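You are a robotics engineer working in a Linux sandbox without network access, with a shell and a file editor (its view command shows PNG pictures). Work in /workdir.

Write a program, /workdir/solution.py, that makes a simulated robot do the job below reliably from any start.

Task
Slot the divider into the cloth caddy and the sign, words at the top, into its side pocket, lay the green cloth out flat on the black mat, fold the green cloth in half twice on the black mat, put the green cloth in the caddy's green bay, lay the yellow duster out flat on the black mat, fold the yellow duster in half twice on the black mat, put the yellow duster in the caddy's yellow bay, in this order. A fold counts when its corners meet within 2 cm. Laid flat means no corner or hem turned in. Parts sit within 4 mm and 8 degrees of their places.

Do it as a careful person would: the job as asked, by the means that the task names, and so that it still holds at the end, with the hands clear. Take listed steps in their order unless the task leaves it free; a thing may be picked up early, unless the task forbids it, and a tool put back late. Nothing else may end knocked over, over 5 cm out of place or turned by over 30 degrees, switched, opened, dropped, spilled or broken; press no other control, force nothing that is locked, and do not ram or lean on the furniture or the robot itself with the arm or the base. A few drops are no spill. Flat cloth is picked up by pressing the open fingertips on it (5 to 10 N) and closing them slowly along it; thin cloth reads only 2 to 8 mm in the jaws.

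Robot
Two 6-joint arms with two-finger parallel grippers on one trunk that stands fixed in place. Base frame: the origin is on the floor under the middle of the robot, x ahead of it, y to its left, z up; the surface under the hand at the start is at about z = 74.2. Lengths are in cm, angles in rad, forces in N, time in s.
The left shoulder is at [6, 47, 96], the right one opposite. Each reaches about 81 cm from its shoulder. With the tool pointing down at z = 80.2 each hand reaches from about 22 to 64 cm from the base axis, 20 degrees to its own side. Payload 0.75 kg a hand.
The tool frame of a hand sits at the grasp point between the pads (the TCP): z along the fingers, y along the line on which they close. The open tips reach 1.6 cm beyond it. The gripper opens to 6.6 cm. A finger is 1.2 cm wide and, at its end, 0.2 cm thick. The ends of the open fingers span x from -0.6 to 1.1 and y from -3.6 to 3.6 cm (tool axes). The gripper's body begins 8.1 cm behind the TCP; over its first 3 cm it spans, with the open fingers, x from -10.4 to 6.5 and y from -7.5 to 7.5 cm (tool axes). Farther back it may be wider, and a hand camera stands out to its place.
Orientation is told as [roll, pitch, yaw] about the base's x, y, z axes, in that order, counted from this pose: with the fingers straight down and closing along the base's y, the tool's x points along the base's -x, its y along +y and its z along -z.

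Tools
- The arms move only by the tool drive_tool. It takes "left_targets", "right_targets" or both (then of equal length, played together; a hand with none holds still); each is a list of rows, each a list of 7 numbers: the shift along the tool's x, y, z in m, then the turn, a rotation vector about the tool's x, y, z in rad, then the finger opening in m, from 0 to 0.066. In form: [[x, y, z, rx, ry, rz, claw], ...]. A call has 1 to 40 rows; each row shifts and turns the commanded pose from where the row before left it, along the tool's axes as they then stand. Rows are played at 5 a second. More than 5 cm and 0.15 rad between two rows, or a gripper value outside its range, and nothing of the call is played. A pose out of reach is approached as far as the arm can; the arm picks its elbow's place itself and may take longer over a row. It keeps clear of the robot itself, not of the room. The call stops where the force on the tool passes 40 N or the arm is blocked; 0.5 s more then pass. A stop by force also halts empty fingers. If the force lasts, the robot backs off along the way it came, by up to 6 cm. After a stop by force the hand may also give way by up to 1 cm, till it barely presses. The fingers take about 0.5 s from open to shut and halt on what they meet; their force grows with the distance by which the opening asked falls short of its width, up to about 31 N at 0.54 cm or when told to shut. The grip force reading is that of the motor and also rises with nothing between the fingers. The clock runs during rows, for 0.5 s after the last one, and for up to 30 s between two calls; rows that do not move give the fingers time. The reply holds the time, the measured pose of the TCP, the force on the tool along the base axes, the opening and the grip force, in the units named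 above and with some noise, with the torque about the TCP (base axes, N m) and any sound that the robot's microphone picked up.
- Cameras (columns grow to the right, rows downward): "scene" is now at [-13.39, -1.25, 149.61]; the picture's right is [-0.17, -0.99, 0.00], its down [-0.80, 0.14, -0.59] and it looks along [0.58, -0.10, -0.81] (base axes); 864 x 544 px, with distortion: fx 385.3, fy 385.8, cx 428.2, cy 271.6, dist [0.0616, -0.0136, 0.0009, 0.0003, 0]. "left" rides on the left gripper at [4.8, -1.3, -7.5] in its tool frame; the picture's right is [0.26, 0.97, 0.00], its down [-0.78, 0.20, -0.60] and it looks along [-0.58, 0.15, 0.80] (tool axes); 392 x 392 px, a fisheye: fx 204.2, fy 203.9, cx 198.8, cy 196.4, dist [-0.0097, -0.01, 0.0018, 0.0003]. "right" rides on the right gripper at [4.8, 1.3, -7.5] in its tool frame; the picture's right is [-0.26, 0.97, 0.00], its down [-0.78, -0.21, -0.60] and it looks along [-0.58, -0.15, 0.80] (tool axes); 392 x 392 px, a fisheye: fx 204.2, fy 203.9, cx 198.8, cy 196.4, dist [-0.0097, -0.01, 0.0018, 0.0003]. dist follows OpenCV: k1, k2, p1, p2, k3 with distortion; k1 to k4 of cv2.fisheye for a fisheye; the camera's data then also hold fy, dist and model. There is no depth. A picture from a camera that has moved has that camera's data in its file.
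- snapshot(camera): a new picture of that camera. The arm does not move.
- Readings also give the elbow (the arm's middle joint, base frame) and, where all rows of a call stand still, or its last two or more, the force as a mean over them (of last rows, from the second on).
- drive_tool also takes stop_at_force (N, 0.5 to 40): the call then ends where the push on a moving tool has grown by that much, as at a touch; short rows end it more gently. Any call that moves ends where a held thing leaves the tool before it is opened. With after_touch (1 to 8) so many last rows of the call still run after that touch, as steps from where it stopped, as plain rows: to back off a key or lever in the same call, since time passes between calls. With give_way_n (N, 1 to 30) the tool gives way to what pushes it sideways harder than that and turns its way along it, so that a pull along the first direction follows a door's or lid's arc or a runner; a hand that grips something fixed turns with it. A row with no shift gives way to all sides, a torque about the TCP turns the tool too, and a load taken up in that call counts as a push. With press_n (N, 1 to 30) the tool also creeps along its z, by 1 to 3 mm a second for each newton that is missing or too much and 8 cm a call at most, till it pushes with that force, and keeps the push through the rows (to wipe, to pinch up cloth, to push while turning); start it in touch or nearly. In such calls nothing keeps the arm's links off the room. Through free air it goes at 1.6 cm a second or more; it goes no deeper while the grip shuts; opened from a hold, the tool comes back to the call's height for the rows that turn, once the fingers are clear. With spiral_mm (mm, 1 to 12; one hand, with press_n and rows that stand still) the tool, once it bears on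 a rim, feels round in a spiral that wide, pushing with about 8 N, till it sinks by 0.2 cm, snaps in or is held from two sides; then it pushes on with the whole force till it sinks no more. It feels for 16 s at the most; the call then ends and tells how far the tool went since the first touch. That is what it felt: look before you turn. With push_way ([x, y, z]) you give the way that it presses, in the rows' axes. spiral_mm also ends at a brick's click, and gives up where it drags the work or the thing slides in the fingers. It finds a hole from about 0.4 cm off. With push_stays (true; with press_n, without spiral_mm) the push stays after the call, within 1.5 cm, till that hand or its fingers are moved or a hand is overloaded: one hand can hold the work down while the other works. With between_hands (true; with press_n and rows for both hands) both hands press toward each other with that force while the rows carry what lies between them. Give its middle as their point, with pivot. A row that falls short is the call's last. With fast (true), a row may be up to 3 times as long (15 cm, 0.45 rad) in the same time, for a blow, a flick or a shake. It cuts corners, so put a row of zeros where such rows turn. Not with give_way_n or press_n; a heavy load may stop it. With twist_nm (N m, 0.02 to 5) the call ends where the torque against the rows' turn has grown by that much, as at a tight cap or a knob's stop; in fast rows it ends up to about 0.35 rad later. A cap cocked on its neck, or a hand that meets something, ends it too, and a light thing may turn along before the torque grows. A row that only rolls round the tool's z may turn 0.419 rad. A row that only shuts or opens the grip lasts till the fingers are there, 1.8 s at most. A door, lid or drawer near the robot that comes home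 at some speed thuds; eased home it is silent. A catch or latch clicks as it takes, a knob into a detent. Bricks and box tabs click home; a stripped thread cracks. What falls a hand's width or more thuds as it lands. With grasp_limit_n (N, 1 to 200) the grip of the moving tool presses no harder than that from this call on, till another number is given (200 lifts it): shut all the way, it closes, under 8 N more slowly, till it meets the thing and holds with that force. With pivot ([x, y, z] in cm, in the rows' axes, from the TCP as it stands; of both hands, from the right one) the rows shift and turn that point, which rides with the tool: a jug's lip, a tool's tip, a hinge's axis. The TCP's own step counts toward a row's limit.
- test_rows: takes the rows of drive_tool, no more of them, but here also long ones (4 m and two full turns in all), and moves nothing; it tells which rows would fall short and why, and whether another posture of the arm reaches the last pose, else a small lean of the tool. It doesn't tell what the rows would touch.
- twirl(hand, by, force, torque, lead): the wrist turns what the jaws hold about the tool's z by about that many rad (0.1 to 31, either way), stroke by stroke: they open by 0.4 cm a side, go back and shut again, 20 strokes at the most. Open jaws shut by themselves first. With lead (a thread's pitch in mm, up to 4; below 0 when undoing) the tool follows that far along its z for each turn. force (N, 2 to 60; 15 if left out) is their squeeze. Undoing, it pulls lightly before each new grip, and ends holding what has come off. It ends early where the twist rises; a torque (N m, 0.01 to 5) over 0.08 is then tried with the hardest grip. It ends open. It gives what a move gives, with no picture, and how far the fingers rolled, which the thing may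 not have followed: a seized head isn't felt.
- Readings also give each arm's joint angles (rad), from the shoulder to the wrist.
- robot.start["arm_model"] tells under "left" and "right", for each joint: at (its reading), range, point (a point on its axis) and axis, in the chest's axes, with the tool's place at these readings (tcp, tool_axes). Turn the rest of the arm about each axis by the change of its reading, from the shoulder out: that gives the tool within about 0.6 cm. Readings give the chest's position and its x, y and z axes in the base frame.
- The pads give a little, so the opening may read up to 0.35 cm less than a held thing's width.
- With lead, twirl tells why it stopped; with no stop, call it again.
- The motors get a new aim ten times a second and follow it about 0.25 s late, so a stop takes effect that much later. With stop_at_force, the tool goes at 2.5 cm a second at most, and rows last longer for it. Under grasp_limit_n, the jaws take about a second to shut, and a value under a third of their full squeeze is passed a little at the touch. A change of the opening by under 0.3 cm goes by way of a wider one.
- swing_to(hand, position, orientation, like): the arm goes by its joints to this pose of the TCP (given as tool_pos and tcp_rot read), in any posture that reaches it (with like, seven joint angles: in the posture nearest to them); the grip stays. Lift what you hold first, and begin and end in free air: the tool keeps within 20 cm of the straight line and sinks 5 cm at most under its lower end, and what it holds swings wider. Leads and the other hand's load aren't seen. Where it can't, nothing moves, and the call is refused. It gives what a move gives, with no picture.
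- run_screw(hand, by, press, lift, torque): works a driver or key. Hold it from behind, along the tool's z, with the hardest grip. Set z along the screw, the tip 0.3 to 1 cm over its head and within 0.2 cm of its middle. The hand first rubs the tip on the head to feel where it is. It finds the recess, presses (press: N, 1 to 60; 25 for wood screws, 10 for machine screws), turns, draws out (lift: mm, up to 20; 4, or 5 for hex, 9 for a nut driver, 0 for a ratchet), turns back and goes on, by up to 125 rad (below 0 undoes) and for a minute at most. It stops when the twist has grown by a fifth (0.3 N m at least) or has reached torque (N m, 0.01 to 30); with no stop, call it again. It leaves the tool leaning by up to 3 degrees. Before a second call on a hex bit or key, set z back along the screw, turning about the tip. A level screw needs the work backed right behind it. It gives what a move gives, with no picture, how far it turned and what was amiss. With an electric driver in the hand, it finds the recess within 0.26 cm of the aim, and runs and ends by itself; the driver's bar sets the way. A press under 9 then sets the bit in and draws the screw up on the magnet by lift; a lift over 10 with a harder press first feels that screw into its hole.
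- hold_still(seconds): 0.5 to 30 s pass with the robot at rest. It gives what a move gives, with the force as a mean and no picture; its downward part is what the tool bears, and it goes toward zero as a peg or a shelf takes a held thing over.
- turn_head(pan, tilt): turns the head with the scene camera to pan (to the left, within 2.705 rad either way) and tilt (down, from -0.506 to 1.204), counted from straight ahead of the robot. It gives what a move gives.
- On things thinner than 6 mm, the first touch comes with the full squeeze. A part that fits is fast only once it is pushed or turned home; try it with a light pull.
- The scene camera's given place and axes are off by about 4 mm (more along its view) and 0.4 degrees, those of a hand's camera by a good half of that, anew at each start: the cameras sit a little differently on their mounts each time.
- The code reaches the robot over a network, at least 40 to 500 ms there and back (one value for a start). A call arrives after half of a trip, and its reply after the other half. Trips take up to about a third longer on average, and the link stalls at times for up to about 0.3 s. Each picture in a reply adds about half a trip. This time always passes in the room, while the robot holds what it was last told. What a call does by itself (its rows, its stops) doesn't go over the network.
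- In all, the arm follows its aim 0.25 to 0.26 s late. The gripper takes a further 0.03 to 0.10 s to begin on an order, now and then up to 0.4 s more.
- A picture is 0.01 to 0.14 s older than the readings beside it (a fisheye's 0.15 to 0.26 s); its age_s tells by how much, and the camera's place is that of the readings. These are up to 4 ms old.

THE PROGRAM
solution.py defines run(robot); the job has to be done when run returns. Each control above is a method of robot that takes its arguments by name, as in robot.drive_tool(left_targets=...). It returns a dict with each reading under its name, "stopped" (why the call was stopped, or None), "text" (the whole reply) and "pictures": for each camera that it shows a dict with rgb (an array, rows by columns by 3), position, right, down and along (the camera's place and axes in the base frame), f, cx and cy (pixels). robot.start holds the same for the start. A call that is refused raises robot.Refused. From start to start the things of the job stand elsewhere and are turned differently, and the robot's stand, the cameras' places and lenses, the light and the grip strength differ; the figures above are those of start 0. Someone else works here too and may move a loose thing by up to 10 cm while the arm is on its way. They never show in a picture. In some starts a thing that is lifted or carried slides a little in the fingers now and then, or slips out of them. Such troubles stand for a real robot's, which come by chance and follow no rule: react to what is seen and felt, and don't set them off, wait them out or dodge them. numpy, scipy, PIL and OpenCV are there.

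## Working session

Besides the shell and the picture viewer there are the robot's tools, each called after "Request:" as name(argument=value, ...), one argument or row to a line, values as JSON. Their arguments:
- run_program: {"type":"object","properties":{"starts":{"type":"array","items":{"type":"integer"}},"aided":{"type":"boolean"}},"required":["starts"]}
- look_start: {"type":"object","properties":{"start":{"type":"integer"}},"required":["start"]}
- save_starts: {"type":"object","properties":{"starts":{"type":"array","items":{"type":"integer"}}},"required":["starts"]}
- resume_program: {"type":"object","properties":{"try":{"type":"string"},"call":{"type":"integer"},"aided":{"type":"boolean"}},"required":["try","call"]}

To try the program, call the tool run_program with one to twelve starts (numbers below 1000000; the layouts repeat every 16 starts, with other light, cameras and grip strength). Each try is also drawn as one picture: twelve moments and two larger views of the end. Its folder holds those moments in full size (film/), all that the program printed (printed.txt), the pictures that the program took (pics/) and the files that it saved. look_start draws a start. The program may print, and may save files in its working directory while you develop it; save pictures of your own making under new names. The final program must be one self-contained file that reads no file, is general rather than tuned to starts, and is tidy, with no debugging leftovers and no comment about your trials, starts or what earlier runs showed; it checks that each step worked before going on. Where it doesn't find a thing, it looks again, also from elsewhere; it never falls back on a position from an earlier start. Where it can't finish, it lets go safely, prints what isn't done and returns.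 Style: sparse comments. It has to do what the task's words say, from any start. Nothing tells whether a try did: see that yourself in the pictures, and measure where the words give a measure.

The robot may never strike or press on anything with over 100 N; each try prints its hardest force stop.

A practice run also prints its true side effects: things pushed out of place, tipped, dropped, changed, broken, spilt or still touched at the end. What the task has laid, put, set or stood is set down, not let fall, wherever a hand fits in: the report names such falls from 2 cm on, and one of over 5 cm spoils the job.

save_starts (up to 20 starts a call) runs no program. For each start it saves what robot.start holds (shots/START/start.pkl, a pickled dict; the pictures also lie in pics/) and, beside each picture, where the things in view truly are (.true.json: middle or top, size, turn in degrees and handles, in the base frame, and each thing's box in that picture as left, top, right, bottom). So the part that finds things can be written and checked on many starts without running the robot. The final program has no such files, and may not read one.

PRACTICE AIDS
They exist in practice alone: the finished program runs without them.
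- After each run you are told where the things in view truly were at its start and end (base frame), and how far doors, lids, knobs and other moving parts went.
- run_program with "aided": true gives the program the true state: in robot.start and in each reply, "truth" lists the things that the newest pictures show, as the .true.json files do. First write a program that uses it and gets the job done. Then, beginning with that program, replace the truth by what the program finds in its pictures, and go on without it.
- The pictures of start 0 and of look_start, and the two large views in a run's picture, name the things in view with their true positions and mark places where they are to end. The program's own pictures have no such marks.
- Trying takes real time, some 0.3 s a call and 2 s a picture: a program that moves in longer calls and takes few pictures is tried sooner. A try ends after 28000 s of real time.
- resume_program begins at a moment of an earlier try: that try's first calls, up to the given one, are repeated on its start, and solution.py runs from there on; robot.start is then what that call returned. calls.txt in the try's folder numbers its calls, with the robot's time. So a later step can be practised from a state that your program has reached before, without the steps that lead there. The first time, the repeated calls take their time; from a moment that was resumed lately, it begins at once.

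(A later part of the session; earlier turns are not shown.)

```bash
cd /workdir; ls; wc -l src/*.py dev/*.py; cat dev/p_e.py; cat dev/resume.txt
```

```text
__pycache__
b.sh
dev
pics
runs
shots
solution.py
src
start0
v
   106 src/a_geom.py
   130 src/b_edges.py
   311 src/c_arm.py
   247 src/d_world.py
   314 src/e_plates.py
    87 src/f_outline.py
   270 src/g_hands.py
   174 src/h_spread.py
   117 src/i_fold.py
   158 dev/dbg.py
    11 dev/e.py
     4 dev/ed.py
    14 dev/lint.py
    12 dev/m.py
    30 dev/mock.py
    36 dev/p_calib.py
    30 dev/p_contact.py
    15 dev/p_e.py
    16 dev/p_look.py
     9 dev/p_plates.py
    10 dev/p_play.py
     5 dev/p_x.py
    18 dev/t1.py
    20 dev/t10.py
    16 dev/t11.py
    14 dev/t12.py
     9 dev/t2.py
    35 dev/t3.py
    45 dev/t4.py
    45 dev/t5.py
    54 dev/t6.py
    15 dev/t7.py
    17 dev/t8.py
    11 dev/t9.py
     9 dev/t_edge.py
    16 dev/t_m.py
    19 dev/util.py
    67 dev/x.py
    36 dev/x2.py
   116 dev/x3.py
    74 dev/x4.py
  2742 total
@guarded
def run(robot):
    f=restore(); TOP[0]=f; h=f.hands; rig=f.rig; L,R=rig.arms
    o=h.look(f.colour,0.3); cs=f.box(o); mid=cs.mean(0)
    for force,g,rows,dy in ((12,4.0,9,0),(22,4.0,9,1),(3,4.0,9,-1),(12,4.0,2,0)):
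        f.world.overview(); c0=my_corners(f.world,f.colour)
        p=h.ridge_pinches(R,at(mid+[0,dy],SURFACE+.15),heading(0),0,g)[0]
        h.reach_for([p],o,f.colour,0.2)
        aim=R.aim
        rig.press({R:[aim.shifted(aim.axes[:,0]*.012*(k%2),x) for k,x in enumerate(np.r_[[g]*(4+force//3),np.linspace(g,0,rows+1)[1:],0,0,0,0])]},force)
        f.world.overview(); c1=my_corners(f.world,f.colour); o_=np.lexsort((c0[:,2],c0[:,1]<c0[:,1].mean()))
        P('NIP',force,rows,R.width,R.force,np.round((c1-c0)[o_,1],1)); DBG_shot(f,R,'nip')
        aim=R.aim
        rig.press({R:[aim.shifted(aim.axes[:,0]*.012*(k%2),x) for k,x in enumerate(np.r_[np.linspace(0,g,rows+1)[1:],g,g])]},force)
        rig.move({R:R.pose.raised(4,g)},8); DBG_shot(f,R,'open')
034_start60 329
```

```bash
cd /workdir; cat src/g_hands.py
```

```text
BITE = 2.7
PINCH_OPENING = 4.5
HOVER = 5.0
DECK, DECK_SIZE = Pose([0, 0, 60]), (31, 80, 62)
HAND_BLOCKS = (((0, 0, -0.7), (2.4, 8, 4.6)), ((0, 0, -5.5), (4, 12.9, 5.2)), ((0, 0, -9.8), (7, 15, 3.4)),
               ((-6.8, 0, -11), (7.6, 6, 5.9)), ((5, 0, -7.7), (3, 5.4, 2.6)), ((0, 0, -17), (6, 7, 12)))


class Mishap(Exception):
    """The cloth slipped, or was not where it had been seen."""


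class Pinch:
    """A place for the open fingertips; the hand's picture is checked within radius of point."""

    def __init__(self, arm, pose, point, radius, along=None, cost=0.0):
        self.arm, self.pose, self.point, self.radius, self.along, self.cost = arm, pose, point, radius, along, cost
        self.outer, self.offset = 0.0, 0.0


def gap(*hands):
    """Clearance between two hands, each given as its arm and pose."""
    return min(box_distance(pose @ arm.body(pose.grip), other @ Pose(centre), size)
               for (arm, pose), (_, other) in (hands, hands[::-1]) for centre, size in HAND_BLOCKS)


def cant_towards(direction, facing, cant):
    return cant * np.sign(direction @ left_of(heading(facing)))


class Hands:
    """Seeing, pinching, carrying and letting go of cloth."""

    def __init__(self, world):
        self.world, self.rig = world, world.rig
        self.held, self.missed = {}, []

    def seen(self, view, colour, plan, z):
        return sample(cloth_share(view, colour), view.project(at(plan.xy, z)), np.nan)

    def outline(self, colour, height=0.15):
        """The cloth as the head sees it, or None."""
        world, plan = self.world, self.world.plan
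        view = world.overview()
        world.track_caddy(view)
        label = plan.fill(rectangle(world.bay(colour), LABEL_SIZE, 0.8))
        mask = (self.seen(view, colour, plan, SURFACE + height) > 0.45) & ~label
        for blob in blobs(morph(mask, cv2.MORPH_CLOSE, 1), 700):
            if world.table[blob].mean() > 0.4:
                return Outline(plan, ndi.binary_fill_holes(blob), SURFACE + height)
        return None

    def look(self, colour, height=0.15):
        self.stand_by()
        outline = self.outline(colour, height)
        if outline is None and not self.held:
            self.rig.park()
            for pan, tilt in ((0.0, 0.0), (0.45, 0.0), (-0.45, 0.0), (0.0, 0.25)):
                self.world.glance(pan, tilt)
                outline = outline or self.outline(colour, height)
            self.world.glance(0.0, 0.0)
        DBG_look(self, colour, outline)
        if outline is None:
            raise Mishap("the cloth is not in sight")
        return outline

    def room(self, arm, pose):
        """Clearance of a hand from the caddy, what stands in it, the wall and the robot."""
        world, points = self.world, pose @ arm.body(pose.grip)
        plates = [plate.distance(points, world.caddy @ plate.seat) for plate in world.fitted]
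        return min(plates + [world.caddy_gap(points), world.mat.pos[0] + 30 - points[:, 0].max(), box_distance(points, DECK, DECK_SIZE)])

    def fitting(self, arm, tip, yaw, opening, cant=0.0, leans=(0.1, 0.0, 0.2, -0.1, 0.3, -0.2, 0.4, -0.3, 0.5, -0.4, 0.6, -0.5)):
        """Poses with the open fingertips at tip that the arm reaches and has room for."""
        other = self.rig.other(arm)
        for lean in leans:
            pose = tips_at(tip, hand_axes(yaw, lean, cant), opening)
            if arm.reaches(pose.raised(-0.7), pose, slack=0.4) and arm.reaches(pose.raised(HOVER + 1)) and self.room(arm, pose) > 0.8:
                if other not in self.held or gap((arm, pose), (other, other.goal.opened(0.0))) > 3.0:
                    yield abs(lean - 0.05) + 0.1 * abs(arm.roll(pose)), pose

    def edge_pinches(self, arm, outline, corner, ahead, offsets=(1.5, 2.2, 3.0, 4.0, 5.0)):
        """Ways of pinching an edge beside a corner with one fingertip on the cloth, the best first."""
        along = corner.ahead if ahead else corner.behind
        found = []
        for skew in (0, 0.2, -0.2, 0.4, -0.4):
            across = heading(angle_of(along) + skew + (np.pi / 2 if ahead else -np.pi / 2))
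            for offset in offsets:
                rim = outline.rim(corner.xy + offset * along, across)
                if rim is not None and outline.inside(rim + BITE * across) > 1.0:
                    break
            else:
                continue
            tip = at(rim + (BITE - PINCH_OPENING / 2) * across, SURFACE)
            if box_distance(tip[None], self.world.caddy, TRAY_SIZE) < 0 or tip[0] < self.world.edge + 2:
                continue
            extra = 2 * abs(skew) + 0.3 * abs(offset - offsets[0]) + sum(norm(rim - spot) < 3 for spot in self.missed)
            for flip in (0, np.pi):
                for cost, pose in islice(self.fitting(arm, tip, angle_of(along) + skew + flip, PINCH_OPENING), 4):
                    pinch = Pinch(arm, pose, rim, 5.5, heading(angle_of(along) + skew), cost + extra + 0.1 * flip)
                    pinch.outer, pinch.offset = -np.sign(across @ pose.axes[:2, 1]), offset
                    found.append(pinch)
        return sorted(found, key=lambda p: p.cost)

    def ridge_pinches(self, arm, tip, along, radius, opening=4.0):
        """Ways of raising a ridge that runs through tip, with both fingertips on the cloth, the best first."""
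        found = [Pinch(arm, pose, tip[:2], radius, along, cost + 0.1 * flip) for flip in (0, np.pi)
                 for cost, pose in islice(self.fitting(arm, tip, angle_of(along) + flip, opening), 5)]
        return sorted(found, key=lambda p: p.cost)

    @staticmethod
    def together(first, second):
        pairs = sorted(product(first[:12], second[:12]), key=lambda p: p[0].cost + p[1].cost)
        return next((list(pair) for pair in pairs if gap(*((p.arm, p.pose) for p in pair)) > 3.5), None)

    def hover(self, poses, height=SURFACE + 12):
        """Brings hands to poses by a way above the things on the table."""
        paths = {}
        for arm, pose in poses.items():
            here = arm.goal
            far = norm((here.pos - pose.pos)[:2]) > 3 or abs(wrap(here.facing - pose.facing)) > 0.5
            ends = [p.raised(far * max(height - p.tip[2], 0)) for p in (here.opened(arm.aim.grip), pose)]
            paths[arm] = [p if arm.reaches(p) else arm.reaching(p.tip, p.facing, grip=p.grip) for p in ends] + [pose]
        self.carry(paths, 24, rest=1)

    def locate(self, pinch, outline, colour):
        """How far the hand's picture puts the cloth from where it is expected."""
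        arm, point = pinch.arm, pinch.point
        view = self.world.close_up(arm, learn=False)
        own = view.tool.twist_to(arm.pose) * [1, 1, 0, 0, 0, 1]
        if not pinch.radius:
            return own
        patch = Plan(point - pinch.radius, point + pinch.radius, 0.2 + pinch.radius / 100)
        share = self.seen(view, colour, patch, outline.z)
        known = np.isfinite(share) & (np.linalg.norm(patch.xy - point, axis=-1) < pinch.radius)
        known &= np.abs(outline.inside(patch.xy)) < (5.5 if pinch.radius < 6 else 2.0)
        if known.sum() < 200:
            return own
        shift = np.zeros(2)
        for step, count in ((0.3, 8), (0.06, 4)):
            shifts = shift + step * np.array(list(product(range(-count, count + 1), repeat=2)))
            expected = np.clip(0.5 + 3 * outline.inside(patch.xy[known] - shifts[:, None]), 0, 1)
            misfit = np.abs(expected - share[known]).mean(1) + 0.008 * (shifts ** 2).sum(1)
            shift = shifts[misfit.argmin()]
        P('   locate', arm.name, shift, own[:2], view.fitted, round(misfit.min(), 3), known.sum()); DBG_aim(view, point, outline, shift)
        if misfit.min() > 0.2 or norm(shift) > (2.0 if pinch.radius < 6 else 1.2):
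            self.missed.append(point)
            raise Mishap("the cloth is not where it was seen")
        return own + np.r_[shift, 0, 0, 0, 0]

    def reach_for(self, pinches, outline, colour, within):
        """Brings the open fingertips onto the cloth."""
        self.hover({p.arm: p.pose.raised(HOVER) for p in pinches})
        for p in pinches:
            p.pose = p.pose.twisted(self.locate(p, outline, colour))
        self.carry({p.arm: p.pose.raised(1.3) for p in pinches}, 10, rest=1)
        self.rig.settle(*(p.arm for p in pinches), within=within, angle=within / 8, rounds=int(0.45 / within), weights=(1, 1, 0.4))
        self.carry({p.arm: p.pose.raised(-0.4) for p in pinches}, 4)

    def take(self, pinches, outline, colour, within=0.2):
        self.reach_for(pinches, outline, colour, within)
        rows = {}
        for p in pinches:
            aim, grips = p.arm.aim, np.r_[[p.pose.grip] * 2, np.linspace(p.pose.grip, 0, 10)[1:], 0, 0]
            rows[p.arm] = [aim.shifted(aim.axes[:, 0] * 0.012 * (k % 2), grip) for k, grip in enumerate(grips)]
        self.grasped(pinches, self.rig.press(rows, 6.5))

    def grasped(self, pinches, stopped):
        for p in pinches:
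            P('   pinched', p.arm.name, p.arm.width, 'at', p.point, p.arm.pose.tip - p.pose.tip, ROBOT[0].time)
            self.held[p.arm] = p
        self.missed += [p.point for p in pinches]
        self.check(stopped)
        self.carry({p.arm: p.arm.pose.raised(2.5, 0.0) for p in pinches}, 8)
        self.missed = []

    def check(self, stopped):
        lost = [arm for arm in self.held if arm.width < 0.05 or "left the tool" in (stopped or "") and f"({arm.name} hand)" in stopped]
        for arm in lost:
            del self.held[arm]
        if lost or stopped:
            raise Mishap("the cloth slipped" if lost else stopped)

    def carry(self, paths, speed, **options):
        self.check(self.rig.move(paths, speed, **options))

    def let_go(self, *arms, pat=False):
        """Sets pinched edges down: the inner fingertip stays while the outer one strokes the hem out."""
        rig, paths = self.rig, {}
        if not arms:
            return
        rig.move({arm: arm.goal.raised(SURFACE + 0.1 - arm.goal.tip[2]) for arm in arms}, 8)
        for arm in arms:
            here = arm.goal
            outward = unit(at(here.axes[:, 1], 0.0)) * self.held.pop(arm).outer
            opened = here.shifted(outward * 1.75 + UP * 1.75 * abs(here.axes[2, 1]), 3.5)
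            paths[arm] = [opened, opened.raised(3.5)]
            for ahead in (0.2, 1.1) if pat else ():
                spot = here.shifted(outward * ahead, 0.0)
                paths[arm] += [spot.raised(2.5), spot.raised(-0.6), spot.raised(-0.6), spot.raised(2.5)]
        rig.move(paths, 8, grip_speed=4)

    def recover(self):
        """Sets down on the mat whatever is still held."""
        rig, mat = self.rig, self.world.mat.pos
        free = [arm for arm in rig.arms if arm not in self.held]
        if free:
            rig.move({arm: arm.goal.raised(max(SURFACE + 8 - arm.goal.tip[2], 0), PINCH_OPENING) for arm in free}, 10)
        for attempt in range(2):
            try:
                self.stand_by()
                paths = {}
                for arm in self.held:
                    here, end = arm.goal, mat[:2] + (4, arm.side * (12 if len(self.held) > 1 else 3))
                    if here.tip[2] > SURFACE + 3.5 or box_distance(here.tip[None], self.world.mat, (*MAT_SIZE, 9)) > 0:
                        paths[arm] = [arm.reaching(at(xy, z), here.facing, 0.1, grip=0.0) for xy, z in
                                      ((here.tip, max(here.tip[2], SURFACE + 18)), (end - (12, 0), SURFACE + 22), (end, SURFACE + 2))]
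                if paths:
                    self.carry(paths, 15)
                break
            except Mishap:
                continue
        self.let_go(*self.held)

    def stand_by(self):
        """Takes the free hands out of the head's view of the mat."""
        poses = {}
        for arm in self.rig.arms:
            pose = tips_at(np.array([self.world.mat.pos[0] - 11, arm.side * 36, SURFACE + 19]), hand_axes(-arm.side * 1.0), PINCH_OPENING)
            if arm not in self.held and norm(arm.goal.pos - pose.pos) > 3:
                poses[arm] = pose
        if poses:
            self.hover(poses)

    def pair(self, middle, span, facings, angle=np.pi / 2, cant=0.0):
        """Poses of both hands holding a line; cant turns the fingers towards the robot."""
        reach, poses = at(heading(angle), 0.0) * span / 2, []
        for arm, facing in zip(self.rig.arms, facings):
            lean = (0.15 + max(24 - span, 0) * 0.045) * np.cos(facing - angle - (arm.side + 1) * np.pi / 2)
            poses.append(arm.reaching(middle + arm.side * reach, facing, lean, cant_towards(-heading(0.0), facing, cant), 0.0, 1.3))
        return poses

    def both(self, pairs, speed, **options):
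        self.carry(dict(zip(self.rig.arms, zip(*pairs))), speed, **options)

    def span(self):
        return norm(self.rig.left.pose.tip - self.rig.right.pose.tip)

    def hang(self, middle, span):
        """Lifts what both hands hold and brings it across in front of the robot; gives the hands' headings."""
        arms = self.rig.arms
        a, b = (arm.goal.tip for arm in arms)
        start, angle = (a + b) / 2, angle_of(a - b)
        facings, turns = np.array([arm.goal.facing for arm in arms]), np.zeros(2)
        for k, arm in enumerate(arms):
            # each hand turns its part of the cloth towards the other hand, the way that its last joint allows
            end = wrap(facings[k] - arm.side * np.pi / 2 - angle_of(self.held[arm].along) - arm.bearing(middle))
            turns[k] = end - wrap(facings[k] - arm.bearing(arm.goal.pos)) + arm.bearing(middle) - arm.bearing(arm.goal.pos)
        self.both([self.pair(at(start + (middle - start) * share, start[2] + (middle[2] - start[2]) * rise), span,
                             facings + turns * share, angle + (np.pi / 2 - angle) * share)
                   for share, rise in ((0.05, 0.3), (0.2, 0.6), (0.5, 0.85), (0.8, 0.97), (1, 1))], 18, rest=1)
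        return facings + turns

    def over_edge(self, length, end, height):
        """Way (x, z, share of the cant) that draws a hanging cloth over the table's edge, which combs it straight."""
        edge, low = self.world.edge, max(0.45 * length, 6.5)
        return [(x, SURFACE + z, cant) for x, z, cant in (
            (edge - 3.5, length + 3, 0.5), (edge - 3.5, low, 1), (edge + 4, 0.6 * low, 1), (end - 4, height + 1, 1), (end, height, 1))]
```

```bash
cd /workdir; cat src/h_spread.py src/i_fold.py
```

```text
class Spreader:
    """Opens a cloth out: what trails when it is drawn over the mat is always one of its corners or hems."""

    def __init__(self, hands, colour, side):
        self.hands, self.world, self.rig = hands, hands.world, hands.rig
        self.colour, self.side = colour, side
        mat = self.world.mat.pos
        self.near = mat[0] - MAT_SIZE[0] / 2 + 1.5
        spare = (MAT_SIZE[1] - side) / 2 - 1.5
        self.middle = mat[1] + np.clip(-mat[1], -spare, spare)
        self.rng = np.random.default_rng(0)
        self.doubtful, self.stale = [], 0

    def square(self, outline):
        """The four corners, anticlockwise from the near right one, if the cloth lies flat on the mat."""
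        corners = sorted(outline.corners, key=lambda c: -c.quality)[:4]
        if len(corners) < 4 or corners[3].quality < 0.2 or outline.area < 0.93 * self.side ** 2:
            return None
        corners.sort(key=lambda c: angle_of(c.xy - outline.centre))
        for a, b in zip(corners, corners[1:] + corners[:1]):
            if abs(norm(a.xy - b.xy) - self.side + 0.3) > 1.3 or self.bulge(outline, a, b) > 1.3:
                return None
        return np.array([c.xy for c in corners]) if self.world.on_mat(outline) else None

    @staticmethod
    def bulge(outline, a, b):
        return np.abs((outline.between(a, b) - a.xy) @ left_of(unit(b.xy - a.xy))).max()

    def hems(self, outline):
        """Pairs of corners that seem to be the ends of one hem, the likeliest first."""
        found = []
        for a, b in product(outline.corners, repeat=2):
            length = norm(a.xy - b.xy) / self.side
            if 0.72 < length < 1.07 and len(outline.between(a, b)) * outline.plan.step < 1.25 * length * self.side:
                nearness = left_of(unit(b.xy - a.xy))[0]
                score = a.quality + b.quality + 0.2 * abs(nearness) - 3 * max(0.97 - length, 0) - 0.15 * self.bulge(outline, a, b)
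                score -= 0.5 * sum(norm(c.xy - xy) < 6 for c in (a, b) for xy in self.doubtful)
                if score > 0.3 and (nearness > -0.5 or not self.hands.held):
                    found.append((score + self.rng.uniform(0, 0.1), a, b))
        return sorted(found, key=lambda f: -f[0])

    def hem_pinches(self, outline):
        hands, rig = self.hands, self.rig
        held, hands.held, pair = hands.held, {}, None
        for score, a, b in self.hems(outline)[:3]:
            P('   hem', round(score, 2), a.xy, b.xy)
            left, right = (a, b) if a.xy[1] > b.xy[1] else (b, a)
            pair = pair or hands.together(hands.edge_pinches(rig.left, outline, left, left is a),
                                          hands.edge_pinches(rig.right, outline, right, right is a))
        hands.held = held
        return pair

    def tip_pinch(self, arm, outline, depth, partner=None):
        """A pinch at the corner that lies farthest by the measure depth."""
        farthest = max((depth(c.xy) for c in outline.corners), default=0)
        found = []
        for corner in outline.corners:
            # seen from the head, raised folds look like corners on the far side
            hidden = max(-corner.inward @ unit(corner.xy), 0) * (outline.area < 0.4 * self.side ** 2 and partner is None)
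            cost = 0.4 * (farthest - depth(corner.xy)) - corner.sharpness + hidden + self.rng.uniform(0, 0.2)
            # held exactly on its diagonal, a cloth hides one free corner under the other
            opposite = partner is not None and norm(corner.xy - partner) > self.side + 6.5
            for ahead in (True, False) if cost < 2 else ():
                options = {"offsets": (5.0, 6.0, 4.0)} if opposite else {}
                for pinch in self.hands.edge_pinches(arm, outline, corner, ahead, **options)[:1]:
                    towards = 0 if partner is None else pinch.along @ unit(partner - pinch.point)
                    found.append((cost + 0.6 * pinch.cost - 0.5 * towards, pinch))
        return min(found, key=lambda f: f[0])[1] if found else None

    def any_pinch(self, outline):
        """A pinch somewhere on the cloth, for when no corner can be had."""
        hands, plan = self.hands, outline.plan
        spots = plan.xy[outline.field > min(2.5, 0.6 * outline.field.max())]
        for spot in spots[self.rng.permutation(len(spots))[:25]]:
            for arm, yaw in product(self.rig.arms, (0.0, np.pi / 2)):
                pinches = hands.ridge_pinches(arm, at(spot, SURFACE + 0.9), heading(self.world.caddy.yaw + yaw), 0.0, 5.5)
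                if pinches and spot[0] > self.world.edge + 3:
                    return pinches[0]
        raise Mishap("the cloth is out of reach")

    def trail(self, arm):
        """One hand lets the cloth hang free and draws it out along the table."""
        hands, here, x = self.hands, arm.goal, self.near + 7.5
        top = self.side * 1.41
        if arm is self.rig.left:
            first, way = max(self.world.mat.pos[1] - 12, -12), ((0, top), (14, top - 14), (28, 12), (38, 4), (44, 2))
        else:
            first, way = self.world.mat.pos[1] + 10, ((-6, top), (0, top - 10), (-8, 14), (-16, 4), (-19, 2))
        tips = [np.array([x, first + y, SURFACE + z]) for y, z in way]
        tips = [at(here.tip + share * (tips[0] - here.tip), SURFACE + z) for share, z in ((0.1, 16), (0.5, top - 5))] + tips
        path = [arm.reaching(tips[0], here.facing)]
        path += [arm.reaching(tip, -arm.side * max(abs(arm.bearing(tip)), 0.9), 0.15) for tip in tips[1:]]
        hands.carry({arm: path[:3]}, 20, rest=4)
        hands.carry({arm: path[3:]}, 20)
        if arm is self.rig.right:
            hands.let_go(arm)

    def spread(self):
        """Both hands let the cloth hang free, pull it taut and draw it onto the mat."""
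        hands, arms = self.hands, self.rig.arms
        span = norm(arms[0].goal.tip - arms[1].goal.tip) - 0.3
        hang = np.array([self.near + 6, self.middle, SURFACE + self.side + 3])
        facings = hands.hang(hang, span)
        while span < 1.41 * self.side - 2:
            span += 2.0
            hands.both([hands.pair(hang, span, facings)], 8, rest=1)
            P('   span', round(span, 1), round(hands.span(), 1))
            if span - hands.span() > 0.8:
                break
        span = hands.span() - 0.6
        is_hem = abs(span + sum(p.offset for p in hands.held.values()) - self.side) < 3
        length = np.interp(span, [self.side - 2, 1.41 * self.side - 5], [self.side - 1.5, 0.75 * self.side])
        # a pinched hem stays turned in unless it leads the way
        leading = np.array([hands.held[arm].outer * arm.goal.axes[0, 1] for arm in arms])
        towards = is_hem and (leading < 0).all()
        if towards:
            end = self.near + 2
            way = [(end + x, SURFACE + z, cant) for x, z, cant in (
                (length + 4, length + 2, -1), (length - 1, length - 2, -1), (0.6 * length, 0.58 * length, -1),
                (0.3 * length, 0.22 * length, -0.6), (3, 2.5, 0), (0, 1.2, 0))]
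        else:
            end = self.near + length + 0.8
            way = [(x, z, cant * (x < end - 5)) for x, z, cant in hands.over_edge(length, end, 1.2)]
        middle = self.middle
        while middle < self.middle + 8 and hands.room(arms[1], hands.pair(at([end, middle], SURFACE), span, facings)[1].opened(4.5)) < 1.0:
            middle += 0.5
        pairs = [hands.pair(np.array([x, middle, z]), span, facings, cant=0.3 * cant) for x, z, cant in way]
        P('   spread', round(span, 1), 'hem', is_hem, 'leading', leading, 'middle', middle)
        hands.both(pairs[:1], 15, rest=3)
        hands.both(pairs[1:], [20] * (len(pairs) - 2) + [10])
        self.doubtful = [arm.goal.tip[:2] for arm, lead in zip(arms, leading) if (lead < 0) != towards]
        if is_hem:
            hands.let_go(*arms, pat=True)

    def open_further(self, outline):
        hands, rig, held = self.hands, self.rig, list(self.hands.held)
        share = outline.area / self.side ** 2
        self.stale = 0 if share > 0.8 else self.stale
        pinches = self.hem_pinches(outline) if share > 0.48 and len(held) != 1 and self.stale < 2 else None
        if pinches:
            self.stale += 1
            hands.let_go(*held)
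            hands.take(pinches, outline, self.colour)
            return self.spread()
        if held:
            keeper = min(held[::-1], key=lambda arm: hands.held[arm].offset > 3.5 or not hands.held[arm].outer)
            hold = keeper.goal.tip[:2]
            hands.let_go(*(arm for arm in held if arm is not keeper))
            pinch = self.tip_pinch(rig.other(keeper), outline, (lambda xy: -xy[0]) if len(held) > 1 else lambda xy: norm(xy - hold), hold)
            if pinch is None or norm(pinch.point - hold) < 14:
                return hands.let_go(keeper)
            hands.take([pinch], outline, self.colour)
            return self.spread()
        self.stale = 0
        pinch = len(hands.missed) < 2 and self.tip_pinch(rig.left, outline, lambda xy: 0.0) or self.any_pinch(outline)
        hands.take([pinch], outline, self.colour)
        return self.trail(pinch.arm)

    def lay_flat(self, suits):
        """Gives the outline and the corners of the flat cloth, once they suit what follows."""
        hands = self.hands
        for _ in range(20):
            try:
                outline = hands.look(self.colour)
                corners = None if hands.held or self.doubtful else self.square(outline)
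                if corners is not None and suits(corners):
                    return outline, corners
                self.open_further(outline)
            except Mishap as mishap:
                P('   MISHAP', mishap)
                hands.recover()
        raise Trouble("it could not be laid out flat")


class Folder:
    """Folds by pinching along the middle: the halves hang together and are drawn down onto the mat."""

    def __init__(self, spreader, thickness):
        self.spreader, self.hands, self.world, self.rig = spreader, spreader.hands, spreader.world, spreader.rig
        self.colour, self.side, self.thickness = spreader.colour, spreader.side, thickness
        self.spine = heading(0.0)

    def box(self, outline):
        """The outline's four corners, anticlockwise, beginning with the two that end the last fold's spine."""
        points = cv2.boxPoints(cv2.minAreaRect(outline.points.astype(np.float32)))
        points = sorted(points, key=lambda p: wrap(angle_of(p - outline.centre) - angle_of(self.spine) - np.pi / 2))
        corners = [outline.corner_near(p, 2.0) for p in points]
        return np.array([p if c is None else c.xy for p, c in zip(points, corners)])

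    def release(self, arms, opening=2.4):
        """Opens the hands without moving the finger under the spine, and draws them back along the fingers."""
        paths = {}
        for arm in arms:
            here = arm.goal
            opened = here.shifted(here.axes[:, 1] * np.sign(here.axes[2, 1]) * opening / 2, opening)
            paths[arm] = [opened, opened.shifted(-3 * here.axes[:, 2]), opened.shifted(-4 * here.axes[:, 2] + 3 * UP, opening + 1.5)]
        self.hands.held.clear()
        self.rig.move(paths, 8, grip_speed=4)

    def middle_pinches(self, corners, inset=2.2):
        near_right, far_right, far_left, near_left = corners
        left, right = (near_left + far_left) / 2, (near_right + far_right) / 2
        along = unit(left - right)
        return self.hands.together(*(self.hands.ridge_pinches(arm, at(end - arm.side * inset * along, SURFACE), -arm.side * along, 16)
                                     for arm, end in zip(self.rig.arms, (left, right))))

    def fold_once(self, outline, corners):
        hands, spreader, length = self.hands, self.spreader, self.side / 2 - 1.5
        pinches = self.middle_pinches(corners)
        span = norm(pinches[0].pose.tip - pinches[1].pose.tip) - 0.3
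        hands.take(pinches, outline, self.colour, 0.1)
        DBG_note(self, 'nip1')
        facings = hands.hang(np.array([spreader.near + 6, spreader.middle, SURFACE + length + 3]), span)
        way = hands.over_edge(length, spreader.near + length + 4, 1.3)
        pairs = [hands.pair(np.array([x, spreader.middle, z]), span, facings, cant=0.45 * cant) for x, z, cant in way]
        hands.both(pairs[:1], 12, rest=3)
        hands.both(pairs[1:], 10, rest=1)
        DBG_note(self, 'laid1')
        self.release(self.rig.arms)
        self.spine = heading(0.0)

    def lift(self, arm, height):
        here = arm.goal
        return [arm.reaching(at(here.tip, SURFACE + z), here.facing, 0.1, grip=0.0) for z in (6, height)]

    def fold_again(self, outline):
        hands, arm, length = self.hands, self.rig.right, self.side / 2 - 1.5
        corners = self.box(outline)
        spine, hem = corners[:2].mean(0), corners[2:].mean(0)
        along = unit(left_of(corners[3] - corners[2] + corners[0] - corners[1]))
        along *= np.sign(along @ (spine - hem))
        pinches = hands.ridge_pinches(arm, at((spine + hem) / 2 - X.aside * along, SURFACE + self.thickness), along, 16)
        if not pinches:
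            raise Mishap("the cloth is out of reach")
        hands.take(pinches[:1], outline, self.colour, 0.1)
        DBG_note(self, 'nip2')
        y = self.world.mat.pos[1]
        if X.edge:
            self.spine, facing = heading(0.0), np.pi / 2
            way = [([x, np.clip(-7, y - 9, y), z], cant) for x, z, cant in hands.over_edge(length, self.spreader.near + length + 4, 1.3 + 2 * self.thickness)]
        else:
            self.spine, facing = heading(-np.pi / 2), 0.0
            way = [([38, min(y + 12, 8.5) - s, SURFACE + z], cant) for s, z, cant in (
                (0, length + 3, 1), (0.5, length + 0.7, 1), (5.5, 0.8 * length, 1), (10, 0.5 * length, 1), (length + 1.5, 0.25 * length + 0.7, 1),
                (length + 4, 1.3 + 2 * self.thickness, 1))]
        path = [arm.reaching(np.array(tip), facing, 0.1, cant_towards(-self.spine, facing, 0.45 * cant), 0.0) for tip, cant in way]
        hands.carry({arm: self.lift(arm, length + 3) + path[:1]}, 12, rest=3)
        DBG_note(self, 'hang2')
        hands.carry({arm: path[1:]}, 10, rest=1)
        DBG_note(self, 'laid2')
        self.release([arm])

    def take_spine(self, outline, arm, bite=2.0, opening=3.6):
        """One fingertip comes down on the spine while the other slides in under it."""
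        hands, corners = self.hands, self.box(outline)
        middle, along = corners[:2].mean(0), unit(corners[1] - corners[0])
        inward = left_of(along)
        for cant in (0.38, 0.28, 0.18):
            tip = at(middle + inward * (bite - opening / 2 * np.cos(cant)), SURFACE + opening / 2 * np.sin(cant) + 0.1)
            options = [option for yaw in (angle_of(along), angle_of(-along))
                       for option in islice(hands.fitting(arm, tip, yaw, opening, cant_towards(inward, yaw, cant)), 1)]
            if options:
                break
        else:
            raise Mishap("the cloth is out of reach")
        pinch = Pinch(arm, min(options, key=lambda o: o[0])[1], middle, 12)
        hands.reach_for([pinch], outline, self.colour, 0.15)
        DBG_shot(self, arm, 're1')
        start = pinch.pose.raised(-0.4)
        closed = start.shifted(at(inward * np.cos(cant), -np.sin(cant)) * opening / 2, 0.0)
        stopped = self.rig.move({arm: closed}, 4, grip_speed=2.5, rest=2)
        DBG_shot(self, arm, 're2')
        hands.grasped([pinch], stopped)
        return np.sign(inward @ left_of(heading(pinch.pose.facing)))

    def stow(self, outline):
        """Draws the cloth by its spine over the caddy's rim into the bay."""
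        hands, arm, length = self.hands, self.rig.right, self.side / 2 - 1
        side = self.take_spine(outline, arm)
        bay = self.world.bay(self.colour)
        facing, height = bay.yaw + (side < 0) * np.pi, 1.3 + 2 * self.thickness
        path = [arm.reaching(bay @ [0, y, z], facing, 0.1, side * cant, 0.0) for y, z, cant in (
            (13.5, length + 2.5, 0.2), (12, length + 1, 0.3), (5, 0.75 * length, 0.3), (-2.5, 5, 0.3), (-6.1, height + 0.5, 0.25), (-6.1, height, 0.25))]
        hands.carry({arm: self.lift(arm, length + 3) + path[:1]}, 12, rest=3)
        DBG_note(self, 'hang3')
        P('   room', [round(hands.room(arm, p), 1) for p in path])
        hands.carry({arm: path[1:]}, 8, rest=1)
        DBG_note(self, 'laid3')
        self.release([arm])
```

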